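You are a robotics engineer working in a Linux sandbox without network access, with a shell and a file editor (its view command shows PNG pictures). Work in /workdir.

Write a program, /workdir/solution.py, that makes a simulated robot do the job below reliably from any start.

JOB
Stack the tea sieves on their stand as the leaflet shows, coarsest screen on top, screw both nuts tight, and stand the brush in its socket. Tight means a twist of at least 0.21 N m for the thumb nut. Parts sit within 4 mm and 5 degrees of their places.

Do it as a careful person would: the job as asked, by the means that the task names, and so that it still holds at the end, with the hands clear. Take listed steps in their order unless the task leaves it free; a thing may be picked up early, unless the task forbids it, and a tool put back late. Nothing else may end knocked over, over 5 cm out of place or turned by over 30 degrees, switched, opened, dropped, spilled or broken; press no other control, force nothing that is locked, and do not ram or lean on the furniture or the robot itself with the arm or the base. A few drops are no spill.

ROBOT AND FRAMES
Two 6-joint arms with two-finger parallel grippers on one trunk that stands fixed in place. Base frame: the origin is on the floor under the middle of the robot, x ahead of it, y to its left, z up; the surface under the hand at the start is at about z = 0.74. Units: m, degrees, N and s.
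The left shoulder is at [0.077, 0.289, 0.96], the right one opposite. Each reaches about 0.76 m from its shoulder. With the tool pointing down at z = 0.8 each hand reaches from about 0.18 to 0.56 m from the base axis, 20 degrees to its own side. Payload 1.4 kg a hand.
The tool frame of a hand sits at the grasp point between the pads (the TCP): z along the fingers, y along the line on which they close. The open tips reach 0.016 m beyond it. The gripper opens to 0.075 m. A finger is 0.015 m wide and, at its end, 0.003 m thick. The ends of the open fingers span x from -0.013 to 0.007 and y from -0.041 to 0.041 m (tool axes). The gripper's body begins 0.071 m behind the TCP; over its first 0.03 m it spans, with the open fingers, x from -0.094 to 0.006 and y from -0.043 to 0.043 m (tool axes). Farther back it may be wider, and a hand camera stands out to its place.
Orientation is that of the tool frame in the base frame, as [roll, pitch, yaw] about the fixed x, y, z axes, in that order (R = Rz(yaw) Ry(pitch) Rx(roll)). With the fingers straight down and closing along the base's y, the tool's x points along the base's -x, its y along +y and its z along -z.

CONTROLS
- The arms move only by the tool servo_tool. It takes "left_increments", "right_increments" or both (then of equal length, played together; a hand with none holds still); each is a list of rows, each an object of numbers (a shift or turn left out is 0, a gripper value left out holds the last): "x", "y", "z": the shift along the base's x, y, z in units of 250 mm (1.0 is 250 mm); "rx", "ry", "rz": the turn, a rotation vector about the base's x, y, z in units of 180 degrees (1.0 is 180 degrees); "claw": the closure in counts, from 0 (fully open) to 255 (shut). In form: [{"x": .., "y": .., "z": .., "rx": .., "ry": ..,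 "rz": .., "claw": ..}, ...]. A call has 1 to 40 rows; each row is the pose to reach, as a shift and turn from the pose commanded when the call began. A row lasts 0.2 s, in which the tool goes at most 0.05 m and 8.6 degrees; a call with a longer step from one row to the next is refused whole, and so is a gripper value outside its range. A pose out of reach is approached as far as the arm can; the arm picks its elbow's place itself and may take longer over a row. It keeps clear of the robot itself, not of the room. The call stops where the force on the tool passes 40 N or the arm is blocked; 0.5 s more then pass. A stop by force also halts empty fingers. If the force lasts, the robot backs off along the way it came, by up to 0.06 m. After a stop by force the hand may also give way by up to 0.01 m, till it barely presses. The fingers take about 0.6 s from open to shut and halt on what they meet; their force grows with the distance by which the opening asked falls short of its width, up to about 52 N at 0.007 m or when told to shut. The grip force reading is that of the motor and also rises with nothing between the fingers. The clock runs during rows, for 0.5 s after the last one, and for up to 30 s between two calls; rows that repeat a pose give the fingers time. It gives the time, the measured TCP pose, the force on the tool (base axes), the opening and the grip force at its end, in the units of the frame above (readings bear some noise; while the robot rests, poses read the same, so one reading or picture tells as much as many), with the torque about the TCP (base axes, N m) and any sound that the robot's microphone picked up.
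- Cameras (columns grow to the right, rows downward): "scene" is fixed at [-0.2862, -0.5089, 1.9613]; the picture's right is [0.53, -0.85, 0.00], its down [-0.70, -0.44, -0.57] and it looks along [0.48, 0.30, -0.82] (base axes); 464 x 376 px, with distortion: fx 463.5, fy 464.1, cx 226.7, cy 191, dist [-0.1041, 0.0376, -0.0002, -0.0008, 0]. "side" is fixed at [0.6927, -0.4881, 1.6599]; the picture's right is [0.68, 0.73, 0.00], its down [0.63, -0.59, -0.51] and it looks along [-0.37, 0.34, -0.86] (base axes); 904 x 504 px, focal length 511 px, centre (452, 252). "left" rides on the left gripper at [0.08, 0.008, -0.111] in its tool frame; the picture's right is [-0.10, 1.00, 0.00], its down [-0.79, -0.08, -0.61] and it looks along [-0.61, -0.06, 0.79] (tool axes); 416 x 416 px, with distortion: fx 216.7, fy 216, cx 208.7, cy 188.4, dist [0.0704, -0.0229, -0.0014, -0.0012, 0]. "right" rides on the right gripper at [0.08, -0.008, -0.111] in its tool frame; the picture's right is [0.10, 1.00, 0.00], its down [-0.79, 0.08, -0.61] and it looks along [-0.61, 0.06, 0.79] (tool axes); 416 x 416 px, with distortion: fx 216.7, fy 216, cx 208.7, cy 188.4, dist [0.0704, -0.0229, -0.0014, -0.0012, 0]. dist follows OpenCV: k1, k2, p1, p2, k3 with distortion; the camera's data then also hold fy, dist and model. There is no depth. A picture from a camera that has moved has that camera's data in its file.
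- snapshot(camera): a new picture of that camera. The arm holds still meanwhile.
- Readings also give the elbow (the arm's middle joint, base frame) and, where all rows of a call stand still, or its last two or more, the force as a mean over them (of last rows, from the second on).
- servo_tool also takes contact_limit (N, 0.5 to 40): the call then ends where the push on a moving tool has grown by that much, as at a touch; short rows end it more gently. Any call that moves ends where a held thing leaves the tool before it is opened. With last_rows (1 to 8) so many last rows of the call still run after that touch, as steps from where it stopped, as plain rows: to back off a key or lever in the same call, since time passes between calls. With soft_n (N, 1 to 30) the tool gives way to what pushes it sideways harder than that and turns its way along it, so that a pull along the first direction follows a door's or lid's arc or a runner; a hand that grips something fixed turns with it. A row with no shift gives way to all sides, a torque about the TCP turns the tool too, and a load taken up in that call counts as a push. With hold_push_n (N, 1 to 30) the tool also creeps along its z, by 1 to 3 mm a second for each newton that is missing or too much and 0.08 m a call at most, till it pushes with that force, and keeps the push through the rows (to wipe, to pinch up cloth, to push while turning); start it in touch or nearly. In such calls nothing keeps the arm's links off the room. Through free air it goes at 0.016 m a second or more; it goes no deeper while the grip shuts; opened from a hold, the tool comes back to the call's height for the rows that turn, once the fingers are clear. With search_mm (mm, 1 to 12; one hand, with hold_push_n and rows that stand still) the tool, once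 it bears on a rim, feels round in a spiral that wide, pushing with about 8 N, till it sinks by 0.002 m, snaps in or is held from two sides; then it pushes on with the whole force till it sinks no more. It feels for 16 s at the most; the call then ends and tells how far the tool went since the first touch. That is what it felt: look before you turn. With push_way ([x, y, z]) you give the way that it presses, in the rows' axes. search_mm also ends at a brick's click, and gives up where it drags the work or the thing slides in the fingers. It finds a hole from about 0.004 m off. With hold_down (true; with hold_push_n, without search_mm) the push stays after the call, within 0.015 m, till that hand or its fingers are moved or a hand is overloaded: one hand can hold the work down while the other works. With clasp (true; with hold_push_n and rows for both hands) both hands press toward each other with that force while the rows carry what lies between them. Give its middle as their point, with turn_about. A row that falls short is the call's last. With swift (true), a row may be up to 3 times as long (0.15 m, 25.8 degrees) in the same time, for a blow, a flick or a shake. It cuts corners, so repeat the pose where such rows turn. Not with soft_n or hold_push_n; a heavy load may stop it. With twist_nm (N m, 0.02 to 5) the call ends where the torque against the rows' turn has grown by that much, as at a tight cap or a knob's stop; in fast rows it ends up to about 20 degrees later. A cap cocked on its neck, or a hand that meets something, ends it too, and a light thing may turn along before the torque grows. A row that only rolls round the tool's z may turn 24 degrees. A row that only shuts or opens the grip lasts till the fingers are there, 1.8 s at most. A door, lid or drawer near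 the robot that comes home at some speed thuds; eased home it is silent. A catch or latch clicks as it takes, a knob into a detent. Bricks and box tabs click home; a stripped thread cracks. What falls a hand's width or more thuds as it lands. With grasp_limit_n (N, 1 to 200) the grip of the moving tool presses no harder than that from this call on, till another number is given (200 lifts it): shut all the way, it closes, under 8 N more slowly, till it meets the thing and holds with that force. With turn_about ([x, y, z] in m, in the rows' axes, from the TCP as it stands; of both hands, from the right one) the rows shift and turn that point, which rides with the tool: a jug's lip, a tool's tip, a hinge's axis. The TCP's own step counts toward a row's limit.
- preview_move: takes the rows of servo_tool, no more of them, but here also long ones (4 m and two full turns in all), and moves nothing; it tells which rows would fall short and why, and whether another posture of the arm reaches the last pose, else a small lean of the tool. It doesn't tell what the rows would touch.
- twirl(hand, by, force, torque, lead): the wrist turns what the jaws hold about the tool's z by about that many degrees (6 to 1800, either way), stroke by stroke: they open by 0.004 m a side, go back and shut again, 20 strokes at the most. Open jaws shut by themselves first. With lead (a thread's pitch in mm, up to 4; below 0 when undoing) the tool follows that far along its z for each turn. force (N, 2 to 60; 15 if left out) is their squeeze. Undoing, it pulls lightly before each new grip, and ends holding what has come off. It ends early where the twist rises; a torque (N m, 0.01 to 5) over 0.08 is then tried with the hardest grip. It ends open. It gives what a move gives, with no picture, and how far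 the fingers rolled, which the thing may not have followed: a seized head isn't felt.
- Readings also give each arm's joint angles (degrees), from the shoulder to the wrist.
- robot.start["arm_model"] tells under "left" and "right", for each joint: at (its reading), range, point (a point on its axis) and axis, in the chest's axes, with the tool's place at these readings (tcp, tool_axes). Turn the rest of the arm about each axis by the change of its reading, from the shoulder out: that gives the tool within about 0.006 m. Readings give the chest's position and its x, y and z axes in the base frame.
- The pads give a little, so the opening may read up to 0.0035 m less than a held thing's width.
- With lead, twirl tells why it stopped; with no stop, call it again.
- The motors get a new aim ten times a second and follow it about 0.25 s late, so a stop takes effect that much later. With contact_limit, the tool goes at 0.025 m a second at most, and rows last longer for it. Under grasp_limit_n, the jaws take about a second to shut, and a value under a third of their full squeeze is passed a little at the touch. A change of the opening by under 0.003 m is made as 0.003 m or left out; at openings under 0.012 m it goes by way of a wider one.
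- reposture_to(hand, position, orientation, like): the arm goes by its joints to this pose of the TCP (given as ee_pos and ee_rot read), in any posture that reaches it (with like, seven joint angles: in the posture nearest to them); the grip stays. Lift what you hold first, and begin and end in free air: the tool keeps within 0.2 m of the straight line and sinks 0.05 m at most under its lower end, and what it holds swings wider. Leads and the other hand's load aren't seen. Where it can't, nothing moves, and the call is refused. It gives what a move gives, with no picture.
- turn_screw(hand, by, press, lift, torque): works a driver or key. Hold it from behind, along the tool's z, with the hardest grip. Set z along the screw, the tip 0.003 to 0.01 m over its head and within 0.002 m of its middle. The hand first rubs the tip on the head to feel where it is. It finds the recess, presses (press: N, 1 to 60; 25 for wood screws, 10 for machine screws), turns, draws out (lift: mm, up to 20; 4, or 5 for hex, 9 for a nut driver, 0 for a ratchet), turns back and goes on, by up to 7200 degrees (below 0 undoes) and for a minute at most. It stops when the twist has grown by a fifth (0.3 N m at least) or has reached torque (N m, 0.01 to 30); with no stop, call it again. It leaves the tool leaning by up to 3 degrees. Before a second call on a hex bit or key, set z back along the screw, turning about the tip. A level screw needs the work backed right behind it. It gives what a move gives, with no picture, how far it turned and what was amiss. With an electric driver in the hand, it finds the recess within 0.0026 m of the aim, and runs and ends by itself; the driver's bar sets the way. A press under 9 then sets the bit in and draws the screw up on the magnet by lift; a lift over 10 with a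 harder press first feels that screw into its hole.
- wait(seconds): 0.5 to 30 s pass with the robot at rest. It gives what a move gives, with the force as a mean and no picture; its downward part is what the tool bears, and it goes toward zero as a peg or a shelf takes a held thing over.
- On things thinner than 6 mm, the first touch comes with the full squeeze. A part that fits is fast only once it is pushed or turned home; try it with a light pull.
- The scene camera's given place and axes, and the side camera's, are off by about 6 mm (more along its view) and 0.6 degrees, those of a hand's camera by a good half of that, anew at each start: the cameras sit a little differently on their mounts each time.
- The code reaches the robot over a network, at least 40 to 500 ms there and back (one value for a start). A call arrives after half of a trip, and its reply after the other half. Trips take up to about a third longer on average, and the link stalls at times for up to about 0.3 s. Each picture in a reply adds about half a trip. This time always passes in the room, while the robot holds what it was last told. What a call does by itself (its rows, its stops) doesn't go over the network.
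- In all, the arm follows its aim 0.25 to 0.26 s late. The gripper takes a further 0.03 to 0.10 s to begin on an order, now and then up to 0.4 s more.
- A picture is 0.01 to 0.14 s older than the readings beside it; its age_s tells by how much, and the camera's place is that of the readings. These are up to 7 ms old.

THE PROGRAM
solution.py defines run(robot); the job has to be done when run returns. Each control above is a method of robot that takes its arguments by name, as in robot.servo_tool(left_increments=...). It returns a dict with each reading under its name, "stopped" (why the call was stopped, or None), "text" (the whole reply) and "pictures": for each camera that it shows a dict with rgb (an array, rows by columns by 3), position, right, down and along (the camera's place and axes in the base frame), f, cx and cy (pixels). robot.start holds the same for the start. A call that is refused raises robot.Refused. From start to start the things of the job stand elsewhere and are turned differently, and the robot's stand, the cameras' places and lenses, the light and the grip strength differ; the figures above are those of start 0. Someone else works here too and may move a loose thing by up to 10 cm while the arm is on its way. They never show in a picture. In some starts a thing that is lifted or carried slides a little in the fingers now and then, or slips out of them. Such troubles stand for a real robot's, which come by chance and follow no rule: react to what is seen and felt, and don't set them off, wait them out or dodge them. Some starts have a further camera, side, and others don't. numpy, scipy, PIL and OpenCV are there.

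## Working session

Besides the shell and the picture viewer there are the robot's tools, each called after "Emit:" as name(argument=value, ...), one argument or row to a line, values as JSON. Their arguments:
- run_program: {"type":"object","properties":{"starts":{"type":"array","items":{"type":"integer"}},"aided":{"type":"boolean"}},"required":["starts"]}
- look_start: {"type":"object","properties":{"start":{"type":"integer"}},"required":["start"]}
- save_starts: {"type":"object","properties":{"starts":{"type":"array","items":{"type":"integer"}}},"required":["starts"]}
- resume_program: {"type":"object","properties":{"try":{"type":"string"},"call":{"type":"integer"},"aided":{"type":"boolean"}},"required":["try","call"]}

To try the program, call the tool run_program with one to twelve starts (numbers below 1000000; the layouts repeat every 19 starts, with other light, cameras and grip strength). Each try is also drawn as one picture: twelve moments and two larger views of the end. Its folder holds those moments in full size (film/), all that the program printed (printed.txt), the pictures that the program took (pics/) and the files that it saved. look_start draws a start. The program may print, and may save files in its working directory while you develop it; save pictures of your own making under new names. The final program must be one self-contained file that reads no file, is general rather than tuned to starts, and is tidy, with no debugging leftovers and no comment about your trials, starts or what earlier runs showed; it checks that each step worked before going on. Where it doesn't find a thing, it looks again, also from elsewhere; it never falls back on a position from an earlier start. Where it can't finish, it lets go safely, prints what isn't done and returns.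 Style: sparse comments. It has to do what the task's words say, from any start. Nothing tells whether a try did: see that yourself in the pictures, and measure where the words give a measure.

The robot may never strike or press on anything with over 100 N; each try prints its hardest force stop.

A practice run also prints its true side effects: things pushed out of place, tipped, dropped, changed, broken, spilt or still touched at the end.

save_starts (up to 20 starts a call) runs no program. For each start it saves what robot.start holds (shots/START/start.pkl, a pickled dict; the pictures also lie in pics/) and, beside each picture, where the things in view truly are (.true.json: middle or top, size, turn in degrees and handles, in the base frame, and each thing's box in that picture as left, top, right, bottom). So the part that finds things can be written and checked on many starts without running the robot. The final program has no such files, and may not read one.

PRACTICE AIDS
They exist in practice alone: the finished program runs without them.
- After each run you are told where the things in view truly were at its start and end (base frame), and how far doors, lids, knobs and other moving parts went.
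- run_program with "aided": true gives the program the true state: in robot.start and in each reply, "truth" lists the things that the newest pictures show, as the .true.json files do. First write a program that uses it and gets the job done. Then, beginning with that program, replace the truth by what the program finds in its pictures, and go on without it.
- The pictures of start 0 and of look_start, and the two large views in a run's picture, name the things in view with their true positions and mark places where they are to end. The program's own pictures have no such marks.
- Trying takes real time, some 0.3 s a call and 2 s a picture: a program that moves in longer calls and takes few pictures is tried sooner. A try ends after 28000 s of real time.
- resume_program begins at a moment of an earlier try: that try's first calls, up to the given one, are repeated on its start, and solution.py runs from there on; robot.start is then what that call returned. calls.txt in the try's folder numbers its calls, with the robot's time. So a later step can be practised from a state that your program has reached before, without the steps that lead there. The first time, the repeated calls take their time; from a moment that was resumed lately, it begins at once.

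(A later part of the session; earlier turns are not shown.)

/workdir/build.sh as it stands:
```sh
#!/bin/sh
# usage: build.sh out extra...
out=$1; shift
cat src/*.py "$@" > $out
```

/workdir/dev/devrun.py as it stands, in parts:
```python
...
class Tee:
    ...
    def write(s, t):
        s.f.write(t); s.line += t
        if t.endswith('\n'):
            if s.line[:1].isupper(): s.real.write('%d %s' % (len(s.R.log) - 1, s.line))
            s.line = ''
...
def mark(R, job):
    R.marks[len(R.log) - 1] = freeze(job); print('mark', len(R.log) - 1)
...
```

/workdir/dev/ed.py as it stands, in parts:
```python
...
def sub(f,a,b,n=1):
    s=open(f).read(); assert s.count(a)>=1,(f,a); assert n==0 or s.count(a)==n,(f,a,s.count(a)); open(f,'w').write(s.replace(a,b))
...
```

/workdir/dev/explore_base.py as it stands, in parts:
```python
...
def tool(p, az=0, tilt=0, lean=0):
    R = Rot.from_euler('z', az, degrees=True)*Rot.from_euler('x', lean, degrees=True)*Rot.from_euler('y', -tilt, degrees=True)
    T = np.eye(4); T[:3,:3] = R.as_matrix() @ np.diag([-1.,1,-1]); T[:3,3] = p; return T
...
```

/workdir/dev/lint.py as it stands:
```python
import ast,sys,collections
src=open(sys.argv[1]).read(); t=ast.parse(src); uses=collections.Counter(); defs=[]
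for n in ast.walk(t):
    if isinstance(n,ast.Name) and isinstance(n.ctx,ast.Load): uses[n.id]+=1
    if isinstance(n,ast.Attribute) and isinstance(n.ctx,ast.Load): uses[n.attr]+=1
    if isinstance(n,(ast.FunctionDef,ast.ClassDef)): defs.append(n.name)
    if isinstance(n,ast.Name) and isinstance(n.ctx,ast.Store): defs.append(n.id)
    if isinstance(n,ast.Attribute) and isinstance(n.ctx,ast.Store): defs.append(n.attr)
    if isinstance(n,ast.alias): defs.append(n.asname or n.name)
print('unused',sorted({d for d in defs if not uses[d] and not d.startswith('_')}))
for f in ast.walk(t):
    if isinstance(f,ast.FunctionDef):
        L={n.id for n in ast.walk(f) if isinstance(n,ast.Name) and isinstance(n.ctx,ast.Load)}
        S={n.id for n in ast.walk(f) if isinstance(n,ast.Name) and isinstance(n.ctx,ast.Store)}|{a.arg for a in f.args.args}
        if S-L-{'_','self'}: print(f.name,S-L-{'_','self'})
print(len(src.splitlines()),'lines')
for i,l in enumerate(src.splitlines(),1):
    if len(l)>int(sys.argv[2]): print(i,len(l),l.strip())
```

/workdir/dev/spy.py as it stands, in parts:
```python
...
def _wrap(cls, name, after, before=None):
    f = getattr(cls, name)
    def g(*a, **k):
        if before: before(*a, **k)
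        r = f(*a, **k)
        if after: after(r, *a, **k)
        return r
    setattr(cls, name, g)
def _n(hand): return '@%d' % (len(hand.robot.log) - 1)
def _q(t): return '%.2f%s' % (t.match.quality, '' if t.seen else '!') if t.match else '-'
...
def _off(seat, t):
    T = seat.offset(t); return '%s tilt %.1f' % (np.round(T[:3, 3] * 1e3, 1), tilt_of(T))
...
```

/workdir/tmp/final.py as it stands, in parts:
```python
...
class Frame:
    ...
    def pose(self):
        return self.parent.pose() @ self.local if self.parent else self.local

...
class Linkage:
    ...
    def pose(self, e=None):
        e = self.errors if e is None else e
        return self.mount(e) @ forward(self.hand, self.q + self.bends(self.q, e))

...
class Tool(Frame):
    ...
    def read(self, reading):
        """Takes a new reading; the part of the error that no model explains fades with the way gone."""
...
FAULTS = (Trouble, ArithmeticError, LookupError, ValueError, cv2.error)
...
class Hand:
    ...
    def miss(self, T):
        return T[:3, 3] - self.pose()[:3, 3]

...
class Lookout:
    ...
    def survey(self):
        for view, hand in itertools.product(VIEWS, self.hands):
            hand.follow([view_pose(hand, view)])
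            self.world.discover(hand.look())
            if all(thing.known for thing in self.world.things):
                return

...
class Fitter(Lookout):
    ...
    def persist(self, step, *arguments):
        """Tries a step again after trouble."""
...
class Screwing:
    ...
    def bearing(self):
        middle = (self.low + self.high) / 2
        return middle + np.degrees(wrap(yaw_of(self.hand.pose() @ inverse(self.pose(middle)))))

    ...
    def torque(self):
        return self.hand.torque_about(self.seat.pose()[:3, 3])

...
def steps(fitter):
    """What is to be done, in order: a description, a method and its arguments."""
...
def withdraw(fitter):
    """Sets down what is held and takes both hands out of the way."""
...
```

```bash
cd /workdir && cat src/g_job.py
```

```text
# ---------------------------------------------------------------- grips and seats

PLATE, PITCH, SKIRT, LEDGE = 0.01, 0.034, 0.008, 0.011
RIMS = PLATE + 0.03 + PITCH * np.arange(4)
BAR_SEAT, NUT_SEAT, THREAD_TOP, STUD_TIP = 0.146, 0.156, 0.163, 0.17
SOCKET_FLOOR, SOCKET_TOP = 0.0105, 0.0343
TIP = np.array([0.001, 0.0, 0.016])
AZIMUTHS = np.radians(np.arange(0, 360, 6))
PICK_HEIGHTS = (0, 0.015, 0.04)
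OVER, OVERTURNED = 0.02, 35
# Tilts at which an overturned part may be set down: from 20 degrees a nut drops onto its foot, from 104 onto its edge.
SETTINGS = {"nut": (0, 20, 104), "brush": (0, 90)}


class Grasp:
    """The tool's pose on a part that may lean, with its tips depth below a point, and the width to be read."""

    def __init__(self, point, depth, tilt, width, liking=0.0, lean=0.0):
        tip = (-0.4 * depth * np.tan(np.radians(22 - tilt)), 0, -depth)
        self.pose = rigid(point, turn(1, np.radians(lean))) @ rigid(tip, pointing(0, tilt)) @ rigid(-TIP)
        self.width, self.opening = width, width + 0.018
        self.liking = liking - (abs(tilt - 20) + abs(tilt - lean - 20)) / 80


def grasps(name, lean=0.0):
    top, tilts = SHAPES[name].height, (5, 14, 22, 30, 36, 42, 47)
    if name in ("pan", "ring"):
        return [Grasp((0, side * 0.049, top), 0.017, tilt, 0.004) for tilt in tilts for side in (1, -1)]
    if name.endswith("screen"):
        return [Grasp((0, 0, top), 0.014, tilt, 0.012) for tilt in tilts]
    if name == "lid":
        return [Grasp((0, 0, top), 0.017, tilt, 0.0152) for tilt in tilts]
    if name == "bar":
        return [Grasp((x, 0, top), depth, tilt, 0.0375, -3 * abs(x) - (depth < 0.008))
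                for tilt in tilts for x, depth in ((-0.02, 0.0085), (0, 0.0085), (0.025, 0.0085), (0, 0.006))]
    if lean > OVERTURNED:
        holds = ([(0.011, 0.0015 + 0.0055 * np.sin(np.radians(lean)), 0.0288)] if name == "nut" else
                 [(z, 0.0035, 0.0136) for z in (0.042, 0.056)])
        return [Grasp((0, 0, z), depth, tilt, width, 0, way * lean)
                for z, depth, width in holds for tilt in (-29, -25, -15, 5, 22, 36, 42, 46, 49) for way in (1, -1)]
    if name == "nut":
        return [Grasp((0, 0, top), 0.011, tilt, 0.0288) for tilt in (-15, -5) + tilts + (54, 62)]
    return [Grasp((0, 0, z), 0.016, tilt, 0.0136, -10 * (z - 0.06) - 1.5 * (tilt < 0) + abs(tilt - 20) / 40)
            for tilt in (-52, -45, -38, -30, -20, -10, 20, 30, 42, 48, 54, 60) for z in (0.06, 0.07)]


class Seat:
    """Where a part belongs, on the stand or (without one) on the table, and how far above that it begins to enter."""

    def __init__(self, stand, local, entry=0.0, below=None):
        self.stand, self.local, self.entry, self.below = stand, local, entry, below

    def pose(self, play=0.0003):
        """The pose of the seated part: centred on the part below, and by some play nearer to the stand's axis."""
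        T = self.stand.pose() @ self.local if self.stand else self.local
        if self.below is None:
            return T
        off = apply(inverse(T), self.below.place()) * (1, 1, 0)
        return T @ rigid(off - unit(off) * min(np.linalg.norm(off), play))

    def heights(self, least=0.0):
        return np.linspace(least, self.entry + OVER, 3)

    def offset(self, thing):
        return inverse(self.pose()) @ thing.pose()

    def holds(self, thing):
        T = self.offset(thing)
        slope = np.hypot(T[2, 0], T[2, 1]) if thing.shape.round else abs(T[2, 0])
        high = T[2, 3] + thing.shape.radius * slope
        return not thing.lost and np.hypot(T[0, 3], T[1, 3]) < 0.004 and high < max(0.003, 0.25 * self.entry)


def turnings(thing):
    return rigid(R=turn(2, AZIMUTHS if thing.shape.round else np.array([0, np.pi])))


def resting(thing):
    """A thing's pose, set upright unless it clearly leans."""
    T = thing.pose()
    return T if tilt_of(T) > 6 else rigid(T[:3, 3], turn(2, yaw_of(T)))


def rolled(degrees):
    """A roll of the bar about its length, which its holes allow and which lets the arm reach farther."""
    return turned_about(np.eye(4), UP * 0.004, turn(0, np.radians(degrees)))


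def release_height(thing, seat, roll):
    """The bar is let go just over its seat, where the fingertips stay clear of the lid."""
    return 0.0 if thing.shape.round or not seat.stand else 0.004 + 0.0007 * abs(roll)


def nearest_turning(thing, base, grip, near):
    """The tool's pose that has the thing at base, with the bearing nearest to that of the pose near."""
    T = base @ grip
    if thing.shape.round:
        M = base[:3, :3].T @ near[:3, :3] @ grip[:3, :3].T
        return base @ rigid(R=turn(2, np.arctan2(M[1, 0] - M[0, 1], M[0, 0] + M[1, 1]))) @ grip
    return T if T[:3, 1] @ near[:3, 1] > 0 else base @ rigid(R=turn(2, np.pi)) @ grip


# ---------------------------------------------------------------- looking for things

VIEWS = (((0.38, 0.12, 1.0), -35, 15), ((0.3, 0.12, 0.98), 0, 0), ((0.37, 0.36, 1.0), 5, 12),
         ((0.25, 0.14, 0.97), -70, 0), ((0.25, 0.33, 1.0), -10, 3), ((0.46, 0.22, 0.98), -15, 25))
PARK = ((0.28, 0.42, 1.0), -10, 10)
SIGHT = np.array([-0.38, 0.0, 0.925])
TABLE_SPOTS = np.array([(x, y, TABLE) for x in (0.28, 0.48) for y in (-0.45, -0.27, -0.09, 0.09, 0.27, 0.45)])


def view_pose(hand, view):
    p, azimuth, tilt = view
    return rigid(np.multiply(p, (1, SIDE[hand.name], 1)), pointing(azimuth * SIDE[hand.name], tilt))


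class Lookout:
    """Both hands, as the bearers of their cameras."""

    def __init__(self, robot):
        self.world = World(robot.start)
        self.hands = [Hand(robot, self.world, name) for name in HANDS]
        self.stand, self.stand_checked = self.world.stand, False

    def survey(self):
        for view, hand in itertools.product(VIEWS, self.hands):
            hand.follow([view_pose(hand, view)])
            self.world.discover(hand.look())
            if all(thing.known for thing in self.world.things):
                return

    def park(self, hand):
        if np.linalg.norm(hand.miss(view_pose(hand, PARK))) > 0.03:
            hand.travel(view_pose(hand, PARK))

    def make_way_for(self, hand):
        for other in self.hands:
            if other is not hand:
                self.park(other)

    def viewpoints(self, point, distance, count):
        """Hands and poses from which a camera sees a point, the nearest first and then from other sides."""
        R = np.array([pointing(azimuth, tilt) for azimuth in range(-120, 121, 20) for tilt in (0, 15, 30, 45)])
        views = []
        for hand in self.hands:
            room = hand.room(OPEN)
            poses = rigid(point - R @ (distance * SIGHT + hand.tool.mount[:3, 3]), R)
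            sight = np.c_[np.linspace(0, 0.7 * distance, 12)[:, None] * SIGHT + hand.tool.mount[:3, 3], np.zeros(12)]
            poses = poses[(room.ease(poses) > 5) & (room.gap(poses) > 0.025)]
            for T, clear in zip(poses, room.gaps(poses, sight).min(1)):
                effort = np.linalg.norm(hand.miss(T)) + 0.1 * np.linalg.norm(rotvec(T @ inverse(hand.pose())))
                grazing = max(165 - tilt_of(T), 0) / 45
                views.append([effort + grazing - 100 * min(clear, 0.02), hand, T])
        for _ in range(min(count, len(views))):
            _, hand, T = views.pop(int(np.argmin([view[0] for view in views])))
            yield hand, T
            for view in views:
                view[0] += 2 * np.exp(-np.linalg.norm(rotvec(view[2] @ inverse(T))) ** 2)

    def look_from(self, hand, T):
        self.make_way_for(hand)
        opening = None if hand.load else OPEN
        route = hand.route(T, opening)
        if route:
            hand.travel(T, opening, route)
            self.world.review(hand.look())

    def find(self, thing):
        if thing.lost:
            self.world.sought = thing
            try:
                self.search(thing)
            finally:
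                self.world.sought = None

    def search(self, thing):
        """Looks for a lost thing around its last place, and then all over the table, till two views agree on it."""
        last, size = thing.place() if thing.known else np.array([0.4, 0.0, TABLE]), min(thing.shape.radius, 0.055)
        spots = sorted(TABLE_SPOTS, key=lambda spot: np.linalg.norm(spot - last))
        views, sightings = [(last, reach + 2.2 * size, 3) for reach in (0.21, 0.15)], []
        views += [(spot, 0.33, 1) for spot in spots] + [(last, 0.24, 6)]
        while views:
            for hand, T in self.viewpoints(*views.pop(0)):
                self.look_from(hand, T)
                if not thing.lost:
                    agreed = any(np.linalg.norm(thing.middle() - middle) < 0.015 for middle in sightings)
                    if agreed or len(sightings) >= 6 or not thing.shape.tumbles:
                        return
                    thing.lost = True
                    sightings.append(thing.middle())
                    views.insert(0, (thing.middle(), 0.17 + 1.8 * size, 3))
                    break
            else:
                thing.tumble()
        raise Missing("the %s can't be found" % thing.name)

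    def sight(self, hand, thing):
        """Makes sure of a thing, as far as the hand's camera can see it."""
        for _ in range(2):
            picture = hand.look()
            if thing.seen or not thing.match or thing.match.count < 12:
                return
        thing.lost = True
        self.world.review(picture)
        raise Trouble("the %s is not where it was" % thing.name)

    def sight_stand(self, hand):
        """Makes sure of the stand or of what it bears; in doubt, steps back for a better look."""
        family = [thing for thing in self.world.things if self.stand in (thing, thing.parent)]
        for _ in range(2):
            hand.look()
            in_view = any(thing.match and thing.match.count > 25 for thing in family)
            if not in_view or any(thing.seen for thing in family):
                return
        if not self.stand_checked:
            before, back = self.stand.pose(), inverse(self.stand.pose()) @ hand.pose()
            self.stand.lost = True
            hand.rise(0.03)
            self.find(self.stand)
            if np.abs(self.stand.pose() - before)[:3].dot((0.1, 0.1, 0, 1)).max() > 0.012:
                raise Trouble("the stand has been moved")
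            self.stand_checked = True
            self.make_way_for(hand)
            hand.travel(raised(self.stand.pose() @ back, 0.02))
            hand.look()


# ---------------------------------------------------------------- picking and placing

class Fitter(Lookout):
    def __init__(self, robot):
        super().__init__(robot)
        self.homes = {}

    def options(self, hand, thing, base, grip, opening, heights):
        """Tool poses that have the thing at base, and what each is worth."""
        poses = base @ turnings(thing) @ grip
        without = () if np.allclose(base[:3, 3], thing.place()) else (thing,)
        worth = Room(self.world, hand.name, opening, without=without).worth(
            poses, heights, apply(inverse(grip), UP * min(thing.shape.height, 0.04)))
        facing = unit(-poses[:, :2, 0]) @ unit(base[:2, 3] - arm_base(hand.name)[:2])
        variety = RANDOM.normal(0, 100 * self.world.slack, len(poses))
        return poses, np.where(worth > 0, 3 - 0.25 / (np.abs(worth) + 0.1) + 0.2 * facing + variety, -9)

    def seatings(self, hand, thing, seat, grip, opening):
        """Worth, tool pose and roll of the ways to seat a thing, the best first."""
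        ways = []
        for roll in (0, 3, -3, 6, -6, 9, -9, 12, -12) if seat.stand and not thing.shape.round else (0,):
            heights = seat.heights(release_height(thing, seat, roll))
            poses, worth = self.options(hand, thing, seat.pose() @ rolled(roll), grip, opening, heights)
            ways += [(w - 0.6 * (roll / 12) ** 2 - abs(roll) / 40, T, roll) for w, T in zip(worth, poses) if w > 0]
        return sorted(ways, key=lambda way: -way[0])

    def plans(self, thing, start, seat):
        """Worth, hand, grasp and picking pose of the ways to take a thing from start to its seat, the best first."""
        plans = []
        for hand, grasp in itertools.product(self.hands, grasps(thing.name, tilt_of(start))):
            picks, worth = self.options(hand, thing, start, grasp.pose, grasp.opening, PICK_HEIGHTS)
            if worth.max() > 0:
                for placing, _, _ in self.seatings(hand, thing, seat, grasp.pose, grasp.opening)[:1]:
                    plans.append((0.7 * worth.max() + placing + grasp.liking, hand, grasp, picks[worth.argmax()]))
        return sorted(plans, key=lambda plan: -plan[0])

    def free_places(self, thing, tilt):
        """Places on the trays that this thing or a large one has left, the latest first."""
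        def suits(owner):
            if owner is thing and thing.name != "brush":
                return True
            return thing.shape.round and owner.shape.round and owner.shape.radius > 0.04

        def empty(home):
            reach = thing.shape.radius + 0.01
            return all(np.linalg.norm((other.place() - home[:3, 3])[:2]) > other.shape.radius + reach
                       for other in self.world.parts if other is not thing and not other.parent and other.shape.round)

        homes = [home for owner, home in reversed(self.homes.items()) if suits(owner) and empty(home)]
        if tilt:
            nearest = sorted(homes, key=lambda home: np.linalg.norm(home[:3, 3] - thing.place()))[:3]
            homes = [thing.shape.lying(np.array([[*home[:3, 3], bearing, np.radians(tilt)]]))[0]
                     for home in nearest for bearing in AZIMUTHS[::6]]
        return [Seat(None, home) for home in homes]

    def relays(self, thing, start, seat, tilts):
        """Worth, plan and place of the ways to set a thing down from which it can go on, as upright as may be."""
        for k, tilt in enumerate(tilts):
            relays = []
            for place in self.free_places(thing, tilt):
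                for plan in self.plans(thing, start, place)[:1]:
                    onward = self.plans(thing, place.pose(), seat)
                    further = onward or self.relays(thing, place.pose(), seat, tilts[:k])
                    relays += [(min(plan[0], way[0]) - (not onward), plan, place) for way in further[:1]]
            if relays:
                return sorted(relays, key=lambda relay: -relay[0])
        return []

    def pick(self, hand, thing, grasp, near):
        def target(height):
            return raised(nearest_turning(thing, resting(thing), grasp.pose, near), height)

        self.make_way_for(hand)
        for _ in range(2):
            hand.travel(target(0.04), grasp.opening)
            self.sight(hand, thing)
            if np.linalg.norm(hand.miss(target(0.04))[:2]) < 0.009:
                break
        hand.lower(target(0.02), 0.003, 2)
        self.sight(hand, thing)
        hand.lower(target(0), 0.0015)
        if hand.miss(target(0))[2] < -0.005:
< truncated lines 312-315 >
...rise(0.035)
        hand.look()

    def carry(self, hand, seat):
        """Brings the load over a seat; gives the roll with which it is to enter."""
        thing = hand.load
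        for _, T, roll in self.seatings(hand, thing, seat, inverse(thing.local), hand.grasp.opening)[:6]:
            over = raised(T, seat.entry + OVER)
            route = hand.route(over)
            if route:
                hand.travel(over, route=route)
                return roll
        raise Trouble("no way to carry the %s" % thing.name)

    def put_down(self, hand, place):
        thing = hand.load
        self.carry(hand, place)
        for height in (0.008, 0):
            hand.look()
            down = nearest_turning(thing, place.pose(), inverse(thing.local), hand.pose())
            hand.lower(raised(down, height), 0.003, 2)
        hand.let_go()
        hand.rise(0.04)
        hand.look()
        if tilt_of(place.pose()) > 6:
            thing.tumble()

    def peep(self, hand):
        """Looks past the load from both sides, as it hides its seat from straight above."""
        over, room = hand.pose(), hand.room()
        for side in (1, -1):
            aside = shifted(over, side * unit(over[:3, 1] * (1, 1, 0)) * (0.02 + min(hand.load.shape.radius, 0.02)))
            way = between(over, aside)
            if room.ease(way).min() > 1 and room.gap(way).min() > min(0.006, room.gap(over[None])[0] - 0.001):
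                hand.follow([aside])
                self.sight_stand(hand)
        hand.follow([over])

    def insert(self, hand, seat, roll):
        """Sets the load lightly on its seat's mouth and draws it across till it drops in."""
        thing, near = hand.load, hand.pose()
        stacked, entered = thing.shape.round and thing.shape.radius > 0.04, min(0.0035, seat.entry - 0.002)
        last = release_height(thing, seat, roll)

        def target(height, off=0.0, play=0.0003):
            base = seat.pose(play) @ rolled(roll)
            return shifted(nearest_turning(thing, base, inverse(thing.local), near), off + UP * height)

        def depth():
            return seat.entry + hand.miss(target(0))[2]

        def aside():
            return np.linalg.norm(hand.miss(target(0))[:2])

        for attempt in range(12):
            way = turn(2, yaw_of(near) + 2.4 * (attempt - 1))[:, 0]
            off = -0.002 * way * (attempt > 0)
            if attempt % 4 == 0 and (attempt or not stacked):
                self.peep(hand)
            self.sight_stand(hand)
            if aside() > 0.008 or depth() > -0.008:
                hand.follow([target(seat.entry + OVER)])
            hand.lower(target(seat.entry + 0.011, off), 0.002, 2)
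            hand.look()
            hand.lower(target(seat.entry + 0.004, off), 0.0007, 4)
            if aside() > 0.0025 + 0.002 * (attempt > 0):
                continue
            hand.nudge(UP * min(depth() - 0.008, -0.003))
            if depth() < entered:
                pressed, before = hand.aim, hand.pose()
                hand.nudge(0.009 * (way if attempt else unit(hand.miss(target(0)) * (1, 1, 0))) - 0.001 * UP, 0.002)
                hand.nudge((pressed - hand.aim + 0.7 * (hand.pose() - before))[:3, 3] * (1, 1, 0) - 0.002 * UP)
            if depth() > entered:
                for _ in range(2):
                    miss = hand.miss(target(last, play=0.001)) * (stacked, stacked, 1)
                    if np.hypot(miss[0], miss[1]) > 0.001 or miss[2] < -0.001:
                        hand.nudge(np.clip(miss, (-0.003, -0.003, -1), (0.003, 0.003, 0)), 0.004)
                if depth() > seat.entry - last - min(0.45 * seat.entry, 0.005) and aside() < 0.005:
                    return
            hand.follow([raised(hand.pose(), max(depth(), 0) + 0.01), target(seat.entry + OVER)])
        raise Trouble("the %s doesn't go into its place" % thing.name)

    def inspect(self, hand, thing, seat):
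        """Sees whether a thing that was let go sits in its seat, from other sides too if it doesn't seem to."""
        self.settle(thing, seat, spread((1, 1, 1.2), 0.8))
        hand.look()
        for hand, T in self.viewpoints(thing.place() + UP * thing.shape.height, 0.2, 3):
            if thing.seen and seat.holds(thing):
                break
            self.look_from(hand, T)
        thing.lost = not thing.seen

    def settle(self, thing, seat, covariance):
        off = np.clip(seat.offset(thing)[:3, 3] * (1, 1, 0), -0.0012, 0.0012)
        yaw = np.pi * (not thing.shape.round and seat.offset(thing)[0, 0] < 0)
        thing.hang(self.stand, inverse(self.stand.pose()) @ seat.pose() @ rigid(off, turn(2, yaw)), covariance)

    def recover(self):
        """Gets both hands empty and clear of the parts."""
        for hand in self.hands:
            if hand.cramped():
                hand.rise(0.04)
            if hand.load:
                hand.look()
                thing = hand.load
                places = (place for tilt in SETTINGS.get(thing.name, (0,)) for place in self.free_places(thing, tilt)
                          if self.seatings(hand, thing, place, inverse(thing.local), hand.grasp.opening))
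                self.put_down(hand, next(places, Seat(None, self.homes[thing])))

    def persist(self, step, *arguments):
        """Tries a step again after trouble."""
        for left in range(7, -1, -1):
            self.stand_checked, self.world.slack = False, 0.0008 * np.clip(6 - left, 0, 3)
            try:
                if left < 7:
                    self.recover()
                return step(*arguments)
            except FAULTS as fault:
                if not left or isinstance(fault, Missing):
                    raise
                print("Trying again, as", fault)

    def plan(self, thing, seat):
        """The hand, grasp and picking pose that take a thing to its seat, if need be by way of another place."""
        for _ in range(4):
            start = resting(thing)
            for plan in self.plans(thing, start, seat):
                return plan[1:]
            tilts = SETTINGS.get(thing.name, (0,)) if tilt_of(start) > OVERTURNED else (0,)
            relays = self.relays(thing, start, seat, tilts)
            if not relays:
                break
            _, (_, hand, grasp, near), place = relays[0]
            self.pick(hand, thing, grasp, near)
            self.put_down(hand, place)
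            self.find(thing)
        thing.lost = self.world.slack == 0
        raise Trouble("the %s is out of reach" % thing.name)

    def install(self, thing, seat):
        thing.seats[self.stand] = seat.local
        self.find(self.stand)
        self.find(thing)
        if not seat.holds(thing):
            hand, grasp, near = self.plan(thing, seat)
            self.pick(hand, thing, grasp, near)
            self.insert(hand, seat, self.carry(hand, seat))
            hand.let_go()
            hand.rise(0.04)
            self.inspect(hand, thing, seat)
        if not seat.holds(thing):
            raise Trouble("the %s doesn't sit right" % thing.name)
        self.settle(thing, seat, spread((0.7, 0.7, 0.4), 0.3))


# ---------------------------------------------------------------- screwing a nut down

SEATED, MOST_TURNS = 2160, 10
LOOSE, FIRM = 0.044, 0.0245
# Twists in N m: what the joints' friction adds to a reading, the least that will do, and what is aimed at.
DRAG, TIGHT, SNUG = 0.12, 0.27, 0.34


class Screwing:
    """Strokes of one hand about a stud's axis, with the tool tilted so that the arm can reach."""

    def __init__(self, fitter, nut, seat):
        self.fitter, self.nut, self.seat = fitter, nut, seat
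        self.hand = self.grasp = None
        self.turned = self.low = self.high = 0.0

    def plan(self):
        """Chooses the hand and the tilt that allow the longest stroke."""
        best, bearings = -np.inf, np.radians(np.arange(0, 360, 4))
        for hand, grasp in itertools.product(self.fitter.hands, grasps("nut")):
            poses = self.seat.pose() @ rigid(R=turn(2, bearings)) @ grasp.pose
            room = Room(self.fitter.world, hand.name, LOOSE, without=(self.nut,))
            worth = room.worth(poses, (NUT_SEAT - THREAD_TOP, 0, 0.012), apply(inverse(grasp.pose), UP * 0.016))
            for span in re.finditer("1{5,}", "".join("01"[int(w > 0.2)] for w in np.tile(worth, 2))):
                middle, half = 2 * (span.start() + span.end() - 1), min(2 * (len(span.group()) - 1), 60)
                value = half + 15 * grasp.liking - 25 * grasp.liking ** 2 - 20 * np.linalg.norm(hand.miss(poses[0]))
                if value > best:
                    best, self.hand, self.grasp, self.low, self.high = value, hand, grasp, middle - half, middle + half
        if best == -np.inf:
            raise Trouble("no hand can turn the nut")

    def place(self):
        sunk = min(self.turned / SEATED, 1) * (THREAD_TOP - NUT_SEAT)
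        return raised(self.seat.local, -sunk)

    def pose(self, bearing, dz=0.0):
        return self.fitter.stand.pose() @ self.place() @ rigid(UP * dz, turn(2, np.radians(bearing))) @ self.grasp.pose

    def bearing(self):
        middle = (self.low + self.high) / 2
        return middle + np.degrees(wrap(yaw_of(self.hand.pose() @ inverse(self.pose(middle)))))

    def swing(self, to, opening, dz=0.0, **options):
        """Sets the opening and turns to a bearing."""
        start = self.bearing()
        way = np.linspace(start, to, int(abs(to - start) / 8.2) + 2)[1:]
        return self.hand.play([self.hand.aim] + [self.hand.command(self.pose(b, dz)) for b in way], opening, **options)

    def torque(self):
        return self.hand.torque_about(self.seat.pose()[:3, 3])

    def look(self):
        self.nut.hang(self.fitter.stand, self.place(), spread((0.3, 0.3, 2), 0.5))
        self.fitter.sight_stand(self.hand)

    def work(self):
        if not self.seat.holds(self.nut):
            self.fitter.find(self.nut)
            self.turned *= self.seat.holds(self.nut)
        self.fitter.install(self.nut, self.seat)
        self.plan()
        hand, middle = self.hand, (self.low + self.high) / 2
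        self.fitter.make_way_for(hand)
        hand.travel(self.pose(middle, 0.025), LOOSE)
        self.look()
        hand.grip(LOOSE)
        hand.lower(self.pose(middle), 0.002)
        strokes = itertools.count()
        while not (self.turned >= SEATED and self.tighten()):
            if self.turned > 360 * MOST_TURNS:
                self.turned = 0.0
                hand.grip(LOOSE)
                raise Trouble("the nut doesn't come tight")
            if not self.stroke(next(strokes) % 4 == 0) and self.turned < SEATED and self.tighten():
                break
        self.turned = SEATED
        hand.rise(0.03)
        self.look()

    def stroke(self, looking):
        """One stroke with a light grip; tells whether the nut ran free."""
        if not self.swing(self.high, LOOSE):
            raise Trouble("the %s hand was stopped at the nut" % self.hand.name)
        if looking:
            self.look()
        free = self.swing(self.low, FIRM, -0.003 if self.turned < 720 else -0.001, twist_nm=0.18)
        self.check_grip()
        self.turned += self.high - self.bearing()
        return free

    def check_grip(self):
        if abs(self.hand.tool.opening - self.grasp.width) > 0.002:
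            self.hand.grip(LOOSE)
            self.nut.lost = True
            raise Trouble("the fingers lost the nut")

    def wring(self):
        """Turns in small steps with the hardest grip; gives the highest twist that held for two steps."""
        hand, bearing = self.hand, min((self.low + self.high) / 2 + 20, self.high)
        self.swing(bearing, LOOSE)
        self.look()
        hand.lower(self.pose(bearing), 0.0012, 2)
        hand.grip(0)
        self.check_grip()
        twists, best, end = [0.0], 0.0, max(bearing - 45, self.low)
        while bearing > end and best < SNUG and twists[-1] > max(twists) - 0.2 and (len(twists) < 6 or best > 0.08):
            step = 3 if max(twists) > 0.08 or len(twists) < 3 else 6
            bearing, self.turned = bearing - step, self.turned + step
            hand.play([hand.command(self.pose(bearing))] * 2)
            twists.append(self.torque() - DRAG)
            best = max(best, min(twists[-2:]))
        hand.grip(LOOSE)
        return best

    def tighten(self):
        """Tells whether the nut has withstood more than the twist asked for, in grip after grip."""
        held = []
        while len(held) < 8:
            held.append(self.wring())
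            if held[-1] < 0.1:
                return False
            if len(held) >= 2 and min(held[-2:]) >= SNUG or len(held) >= 3 and min(held[-3:]) >= TIGHT:
                return True
        return False


# ---------------------------------------------------------------- the job

def steps(fitter):
    """What is to be done, in order: a description, a method and its arguments."""
    stand, pan, *rings, fine, medium, coarse, lid, bar, nut, other_nut, brush = fitter.world.parts

    def placing(thing, z, entry, at=(0, 0), below=None):
        return "place the " + thing.name, fitter.install, thing, Seat(stand, rigid((*at, z)), entry, below)

    todo = [placing(pan, PLATE, 0.0045)]
    for rim_height, below, ring, sieve in zip(RIMS, [pan, *rings], rings, (fine, medium, coarse)):
        todo.append(placing(ring, rim_height - SKIRT, SKIRT, below=below))
        todo.append(placing(sieve, rim_height - SKIRT + LEDGE, ring.shape.height - LEDGE, below=ring))
    todo.append(placing(lid, RIMS[3] - SKIRT, SKIRT, below=rings[2]))
    todo.append(placing(bar, BAR_SEAT, STUD_TIP - BAR_SEAT))
    for thing, stud in zip((nut, other_nut), STUDS):
        seat = Seat(stand, rigid((*stud, THREAD_TOP)), STUD_TIP - THREAD_TOP)
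        todo.append(("put a nut on and screw it tight", Screwing(fitter, thing, seat).work))
    todo.append(("make sure that the first nut is still tight", todo[-2][1]))
    todo.append(placing(brush, SOCKET_FLOOR, SOCKET_TOP - SOCKET_FLOOR, SOCKET))
    return todo


def withdraw(fitter):
    """Sets down what is held and takes both hands out of the way."""
    for step in ([fitter.recover] * 2 + [hand.unload for hand in fitter.hands]
                 + [functools.partial(fitter.park, hand) for hand in fitter.hands]):
        try:
            step()
        except FAULTS as fault:
            print("While withdrawing,", fault)


def run(robot):
    fitter = Fitter(robot)
    todo = steps(fitter)
    try:
        fitter.survey()
        for thing in fitter.world.parts:
            if not thing.known:
                fitter.persist(fitter.find, thing)
        while todo:
            fitter.persist(*todo[0][1:])
            todo.pop(0)
        print("Done: the sieves are stacked, both nuts are tight and the brush stands in its socket.")
    except FAULTS as fault:
        print("Stopped, as %s. Not done: %s." % (fault, "; ".join(step[0] for step in todo)))
    withdraw(fitter)
```

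```bash
cd /workdir && sed -n 355,388p src/d_world.py && sed -n 305,320p src/g_job.py && cat dev/ed.py
```

```text
                                  for parent, local in thing.seats.items()])
        local = apply(inverse(picture.tool.camera.pose()), p + UP * min(shape.height, 0.03))
        p = p[(picture.shows(local) | (thing is self.tray)) & (np.linalg.norm(local, axis=1) < 0.5 - 0.08 * fallen)]
        tilts = np.repeat(shape.tumbles if fallen else 0, 3 if not shape.round or fallen and shape.radius > 0.02 else 1)
        ways = np.c_[np.repeat(p, len(tilts), 0), np.zeros((len(p) * len(tilts), 2))]
        ways[:, 3], ways[:, 4] = RANDOM.uniform(0, 2 * np.pi, len(ways)), np.tile(np.radians(tilts), len(p))
        return ways[self.vacant(thing, shape.lying(ways)) | bool(thing.seats)]

    def candidates(self, picture, thing):
        """The likeliest poses for a thing, sifted from coarse to fine."""
        shape, fallen, ways, best = thing.shape, thing.may_have_fallen(), self.ways_to_lie(picture, thing), []
        picture = picture.in_tint(shape.tint)
        size, camera = max(shape.radius, shape.height / 2 * shape.round), picture.tool.camera.pose()
        coarse = (5,) if not shape.round else (3.5, 2.5) if fallen and size > 0.02 else (2.5,)
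        for blur, keep, jitter in [(blur, 25, 0.003) for blur in coarse] + [(2.5, 10, 0.002), (1.5, 7, 0.001), (1, 7, 0)]:
            if len(ways) == 0:
                break
            poses, leaning = shape.lying(ways), np.abs(np.sin(2 * ways[:, 4])) > 1e-6
            # A flat part that is seen edge on is like any straight line.
            edge_on = (poses[:, :3, 2] * unit(camera[:3, 3] - poses[:, :3, 3])).sum(1) < 0.45
            score = likenesses(picture, shape, inverse(camera) @ poses, blur)
            score -= leaning * (0.04 + edge_on * (shape.radius > 0.02))
            order, groups = np.argsort(-score)[:3000], []
            while len(order) and len(groups) < 6 + 6 * fallen:
                near = np.linalg.norm(ways[order, :2] - ways[order[0], :2], axis=1) < min(size, 0.04)
                near &= (poses[order, :3, 2] @ poses[order[0], :3, 2] > 0.85) & (leaning[order] == leaning[order[0]])
                groups.append(order[near][:keep])
                order = order[~near]
            best = [poses[group[0]] for group in groups[:4 + 4 * fallen] if score[group[0]] > 0.3 * shape.sure]
            kept = np.repeat(np.concatenate(groups), 12 + 12 * fallen)
            steps = RANDOM.normal(0, jitter, (len(kept), 5)) * np.where(leaning[kept, None], 1, (1, 1, 0, 1, 0))
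            steps *= (size / shape.radius, 1, 0.5, 1.5 / size, 0.8 / size)
            ways = ways[kept] + np.c_[(turn(2, ways[kept, 3]) @ steps[:, :3, None])[..., 0], steps[:, 3:]]
        return best
            self.sight(hand, thing)
            if np.linalg.norm(hand.miss(target(0.04))[:2]) < 0.009:
                break
        hand.lower(target(0.02), 0.003, 2)
        self.sight(hand, thing)
        hand.lower(target(0), 0.0015)
        if hand.miss(target(0))[2] < -0.005:
            raise Trouble("the fingers didn't get round the %s" % thing.name)
        self.homes.setdefault(thing, resting(thing))
        hand.take(thing, grasp)
        hand.rise(0.035)
        hand.look()

    def carry(self, hand, seat):
        """Brings the load over a seat; gives the roll with which it is to enter."""
        thing = hand.load
A,B,C,D,E,F,G=['/workdir/src/'+x+'.py' for x in ('a_geom','b_shapes','c_vision','d_world','e_plan','f_hand','g_job')]
def sub(f,a,b,n=1):
    s=open(f).read(); assert s.count(a)>=1,(f,a); assert n==0 or s.count(a)==n,(f,a,s.count(a)); open(f,'w').write(s.replace(a,b))
def cut(f,a,b,new):
    s=open(f).read(); assert s.count(a)==1,(f,a,s.count(a)); i=s.index(a); j=s.index(b,i+1) if b else len(s); open(f,'w').write(s[:i]+new+s[j:])
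```

```bash
cd /workdir && cat src/f_hand.py
```

```text
# ---------------------------------------------------------------- moving a hand

STIFFNESS = np.array([80, 80, 80, 12, 12, 12])
FRICTION = np.radians([0.12, 0.28, 0.1, 0.18, 0.2, 0.2])
WEIGHTS = {"pan": 1.8, "ring": 1.8, "lid": 1.5, "bar": 0.5, "nut": 0.6}
SLIDE = spread((1.0, 0.2, 1.0), (0.5, 1.5, 0.5))


class Trouble(Exception):
    """A step didn't work."""


class Missing(Trouble):
    """A part is nowhere to be seen."""


FAULTS = (Trouble, ArithmeticError, LookupError, ValueError, cv2.error)


def allowed(q):
    """Joint angles within their ranges, with the elbow kept from stretching out."""
    q = q + max(JOINT_LOW[2] + np.radians(8) - q[2], 0) * np.array([0, -0.5, 1, -0.5, 0, 0])
    return np.clip(q, JOINT_LOW + 0.005, JOINT_HIGH - 0.005)


class Hand:
    """One arm, moved by the true poses of its tool."""

    def __init__(self, robot, world, name):
        self.robot, self.world, self.name, self.tool = robot, world, name, world.tools[name]
        self.aim, self.astray, self.reply = self.tool.reading, False, robot.start
        self.load = self.grasp = None

    def pose(self):
        return self.tool.pose()

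    def miss(self, T):
        return T[:3, 3] - self.pose()[:3, 3]

    def room(self, opening=None):
        load = load_balls(self.load, self.load.local) if self.load else None
        return Room(self.world, self.name, self.tool.opening if opening is None else opening, load)

    def torque_about(self, point):
        """The upward part of the torque on the tool, about a point."""
        force, torque = self.reply[self.name + "_ft_force"], self.reply[self.name + "_wrist_torque"]
        return torque[2] + np.cross(self.pose()[:3, 3] - point, force)[2]

    def take_in(self, reply):
        self.reply, self.tool.opening = reply, reply[self.name + "_grip_width"]
        self.tool.read(read_pose(reply, self.name))

    def rows(self, aims):
        """Splits the way into short rows; shorter still with a nearly straight elbow, lest the arm swing."""
        bends = np.degrees(joints(self.name, np.array([self.aim, *aims]))[:, 2] - ELBOW_BEND)
        least = np.abs(np.diff(bends)) / np.maximum((bends[1:] + bends[:-1]) / 12, 4)
        return [T for A, B, n in zip([self.aim, *aims], aims, least) for T in between(A, B, 0.045, 8.5, n)]

    def play(self, aims, opening=None, **options):
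        """Runs through commanded poses; tells whether it got to the last one."""
        aims, arrived = self.rows(aims), True
        claw = {} if opening is None else {"claw": int(round(255 * (1 - min(opening, OPEN) / OPEN)))}
        while aims and arrived:
            part, aims = aims[:40], aims[40:]
            steps = [np.r_[(T - self.aim)[:3, 3] / 0.25, rotvec(T @ inverse(self.aim)) / np.pi] for T in part]
            rows = [dict(zip(("x", "y", "z", "rx", "ry", "rz"), step.tolist()), **claw) for step in steps]
            try:
                self.take_in(self.robot.servo_tool(**{self.name + "_increments": rows}, **options))
            except self.robot.Refused as refusal:
                raise Trouble("a move was refused (%s)" % refusal)
            arrived = not (self.reply["stopped"] or any("out of reach" in key for key in self.reply))
            self.aim = part[-1]
        if self.astray or not arrived:
            self.stay()
        if self.load and self.tool.opening < 0.4 * self.grasp.width:
            self.lose()
        return arrived

    def stay(self):
        """Commands the arm to where it is, as the commanded pose is unknown after a call that ended early."""
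        self.aim = forward(self.name, allowed(self.tool.parent.q + self.sag(self.tool.parent.q)))
        angles = Rotation.from_matrix(self.aim[:3, :3]).as_euler("xyz", degrees=True)
        try:
            self.take_in(self.robot.reposture_to(hand=self.name, position=self.aim[:3, 3].tolist(),
                                                 orientation=angles.tolist(),
                                                 like=self.reply[self.name + "_joint angles"]))
            self.astray = False
        except self.robot.Refused:
            self.astray = True

    def sag(self, q):
        if self.load is None:
            return 0.0
        z = (forward(self.name, q + 1e-4 * np.eye(7, 6)) @ self.load.local)[:, 2, 3]
        return WEIGHTS.get(self.load.name, 0.2) * (z[:6] - z[6]) / 1e-4 / STIFFNESS

    def command(self, T, keep=0.0):
        """The pose to command so as to get to T. On a short way a share of the joints' present lag is kept."""
        q = self.tool.joints_for(T)
        aim = q + self.sag(q)
        if keep:
            now, trail = joints(self.name, self.aim), np.linalg.norm((self.aim - self.tool.reading)[:3, 3])
            aim += keep * (now - self.tool.parent.q - self.sag(q)) * 0.01 / max(trail, 0.01)
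            aim += FRICTION * np.tanh((aim - now) / 0.004)
        return forward(self.name, allowed(aim))

    def glide(self, aim, step):
        way = between(self.aim, aim, step, 7)
        if not self.play([*way, way[-1]]):
            raise Trouble("the %s hand was stopped" % self.name)

    def nudge(self, shift, step=0.003):
        self.glide(forward(self.name, allowed(joints(self.name, shifted(self.aim, shift)))), step)

    def lower(self, T, within=0.001, tries=3):
        """Comes down to T and nudges the tool sideways, never back up, as the joints lag otherwise on that way."""
        for attempt in range(tries):
            miss = self.miss(T)
            aside = np.hypot(miss[0], miss[1])
            if aside < within and miss[2] > -0.002:
                return
            self.glide(self.command(raised(T, -max(miss[2], 0)), 0.9 if attempt and aside > 0.002 else 0.6), 0.007)

    def follow(self, route):
        """Goes straight from pose to pose, to end in free air."""
        aims, last = [], self.aim
        for via in route:
            way = between(last, self.command(via), 0.022 if self.load else 0.03, 7.5)
            aims, last = aims + [*way, way[-1], way[-1]], way[-1]
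        return self.play(aims[:-1])

    def rise(self, height):
        """Goes straight up, as far as there is reach and room."""
        room, way = self.room(), np.array([raised(self.pose(), dz) for dz in np.linspace(0, height, 9)])
        ease, gap = room.ease(way), room.gap(way)
        free = (ease > min(ease[0] - 0.5, 1.5)) & (gap > min(gap[0] - 0.002, 0.002))
        self.follow([way[max(np.cumprod(free).sum() - 1, 2)]])

    def route(self, T, opening=None):
        """A free way to T, if need be from higher up; the fingers take the opening as soon as they have room."""
        for last in (False, True):
            if opening is not None and abs(opening - self.tool.opening) > 0.003:
                widths = np.linspace(self.tool.opening, opening, 4)[1:]
                if min(self.room(width).gap(self.pose()[None])[0] for width in widths) > 0.008:
                    self.grip(opening)
            route = self.room().route(self.pose(), T)
            if route or last or opening is None or not self.cramped():
                return route
            self.rise(0.04)

    def cramped(self):
        return self.room().gap(self.pose()[None])[0] < 0.022

    def travel(self, T, opening=None, route=None):
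        route = route or self.route(T, opening)
        if route is None:
            raise Trouble("no free way for the %s hand" % self.name)
        stops = [self.pose(), *route]
        if not self.follow(route) or np.linalg.norm(self.miss(T)) > 0.018:
            self.retrace(stops)
            raise Trouble("the %s hand was held up on its way" % self.name)
        if opening is not None and abs(opening - self.tool.opening) > 0.003:
            self.grip(opening)

    def retrace(self, stops):
        """Goes back to the beginning of the leg on which the hand is."""
        def distance(A, B):
            off = untwist(inverse(self.pose()) @ between(A, B))
            return np.linalg.norm(off * (1, 1, 1, 0.1, 0.1, 0.1), axis=1).min()

        self.follow([min(zip(stops, stops[1:]), key=lambda leg: distance(*leg))[0]])

    def grip(self, opening, force=200):
        self.play([self.aim] * 2, opening, grasp_limit_n=force)

    def take(self, thing, grasp):
        self.grip(0, 35)
        if abs(self.tool.opening - grasp.width) > 0.0025 + 0.04 * grasp.width:
            self.grip(grasp.opening)
            thing.lost = True
            raise Trouble("the grip on the %s missed" % thing.name)
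        thing.shape, self.load, self.grasp = SHAPES[thing.name], thing, grasp
        thing.move_to(self.tool, spread(0, 0))
        thing.doubt(thing.in_own_axes(spread((2, 1.5, 1.5), (2.5, 3, 3))))

    def let_go(self):
        thing, self.load = self.load, None
        thing.move_to(None, spread((1.5, 1.5, 2), 2))
        self.grip(self.grasp.opening)

    def unload(self):
        """Lowers the load onto whatever is below it and lets go."""
        if self.load:
            way = np.array([raised(self.pose(), -dz) for dz in np.arange(0, 0.4, 0.003)])
            self.follow([way[np.argmax(self.room().gap(way) < self.world.slack)]])
            self.let_go()
            self.rise(0.04)

    def lose(self):
        thing, self.load = self.load, None
        middle = thing.middle()
        thing.tumble()
        thing.hang(None, rigid((*middle[:2], max(self.world.levels(middle[None])[0], TABLE + thing.shape.rest))), JOLT)
        raise Trouble("the %s slipped out of the fingers" % thing.name)

    def look(self):
        if self.load:
            self.load.doubt(self.load.in_own_axes(SLIDE))
        shot = self.robot.snapshot(camera=self.name)["pictures"][self.name]
        picture = self.world.picture(self.name, shot)
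        self.world.track(picture)
        return picture
```

```bash
cd /workdir && cat > tmp/e.py <<'EOF'
exec(open('dev/ed.py').read())
sub(D,'''        for blur, keep, jitter in [(blur, 25, 0.003) for blur in coarse] + [(2.5, 10, 0.002), (1.5, 7, 0.001), (1, 7, 0)]:
''','''        stages = [(blur, 25, 0.003) for blur in coarse] + [(2.5, 10, 0.002), (1.5, 7, 0.001), (1, 7, 0)]
        for blur, keep, jitter in stages:
''')
EOF
python tmp/e.py
cat > dev/full.py <<'EOF'
def carry_on(R, fitter, todo):
    try:
        while todo:
            mark(R, (fitter, todo)); fitter.persist(*todo[0][1:]); todo.pop(0)
        print('DONE')
    except FAULTS as trouble:
        print("STOPPED, as %r. Not done: %d" % (trouble, len(todo)))
    withdraw(fitter)
def main(R):
    np.set_printoptions(precision=1, suppress=True)
    fitter = Fitter(R); todo = steps(fitter); fitter.survey()
    for thing in fitter.world.parts:
        if not thing.known:
            fitter.persist(fitter.find, thing)
    carry_on(R, fitter, todo)
EOF
python - <<'EOF'
s=open('/workdir/dev/spy.py').read()
import re
lines=[l for l in s.split('\n') if not l.startswith('Fitter.note') and not l.startswith('Screwing.note')]
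s='\n'.join(lines)+'''
def _scr(what):
    return lambda r, s, *a: print('     ', _n(s.hand), what, r if what == 'stroke' else '%.2f' % r, round(s.turned), 'M %.2f' % s.torque(), 'b %.0f' % s.bearing(), np.round(s.hand.miss(s.pose(s.bearing())) * -1e3, 1), s.hand.tool.opening, _q(s.nut), (s.hand.reply['stopped'] or '')[30:60])
_wrap(Screwing, 'stroke', _scr('stroke'))
_wrap(Screwing, 'wring', _scr('wring'))
_SEAT = []
_wrap(Fitter, 'insert', lambda r, job, hand, seat, roll: _SEAT.clear(), lambda job, hand, seat, roll: _SEAT.append(seat))
_wrap(Hand, 'nudge', lambda r, hand, *a: _SEAT and hand.load and print('     ', _n(hand), 'nudge', _off(_SEAT[-1], hand.load), _q(hand.load), _q(hand.world.stand), hand.reply[hand.name + '_ft_force'][2]))
'''
open('/workdir/dev/spy.py','w').write(s)
EOF
./build.sh tmp/final.py && python dev/lint.py tmp/final.py 120; (OMP_NUM_THREADS=1 timeout 500 python dev/t7.py 0 2 5 2>&1 | tail -30) & (OMP_NUM_THREADS=1 timeout 500 python dev/t10.py 021_start57 023_start70 023_start73 2>&1 | tail -30); wait
```

```text
unused ['run']
marks {'eye'}
marks {'eye'}
2003 lines
== 0 6 s 
== 2 7 s lid:RELAYl22/-35>-17 b42 r2,2
== 5 6 s screw:r47/92 | screw:r47/92
021_start57 11 s unknown [] off [] 2:stand(0.94,0.41) 2:nut(0.88,0.57) 4:nut(0.97,0.58)
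023_start70 10 s unknown [] off [] 2:stand(0.89,0.37) 4:nut(0.94,0.54) 4:nut(0.97,0.54)
023_start73 16 s unknown [] off [] 2:stand(0.90,0.38) 6:nut(0.90,0.43) 14:nut(0.89,0.47)
```

```bash
cd /workdir && ./build.sh solution.py dev/devrun.py dev/spy.py dev/full.py && python -c "import solution" && cp -r src tmp/src_024
```

```text
(no output)
```

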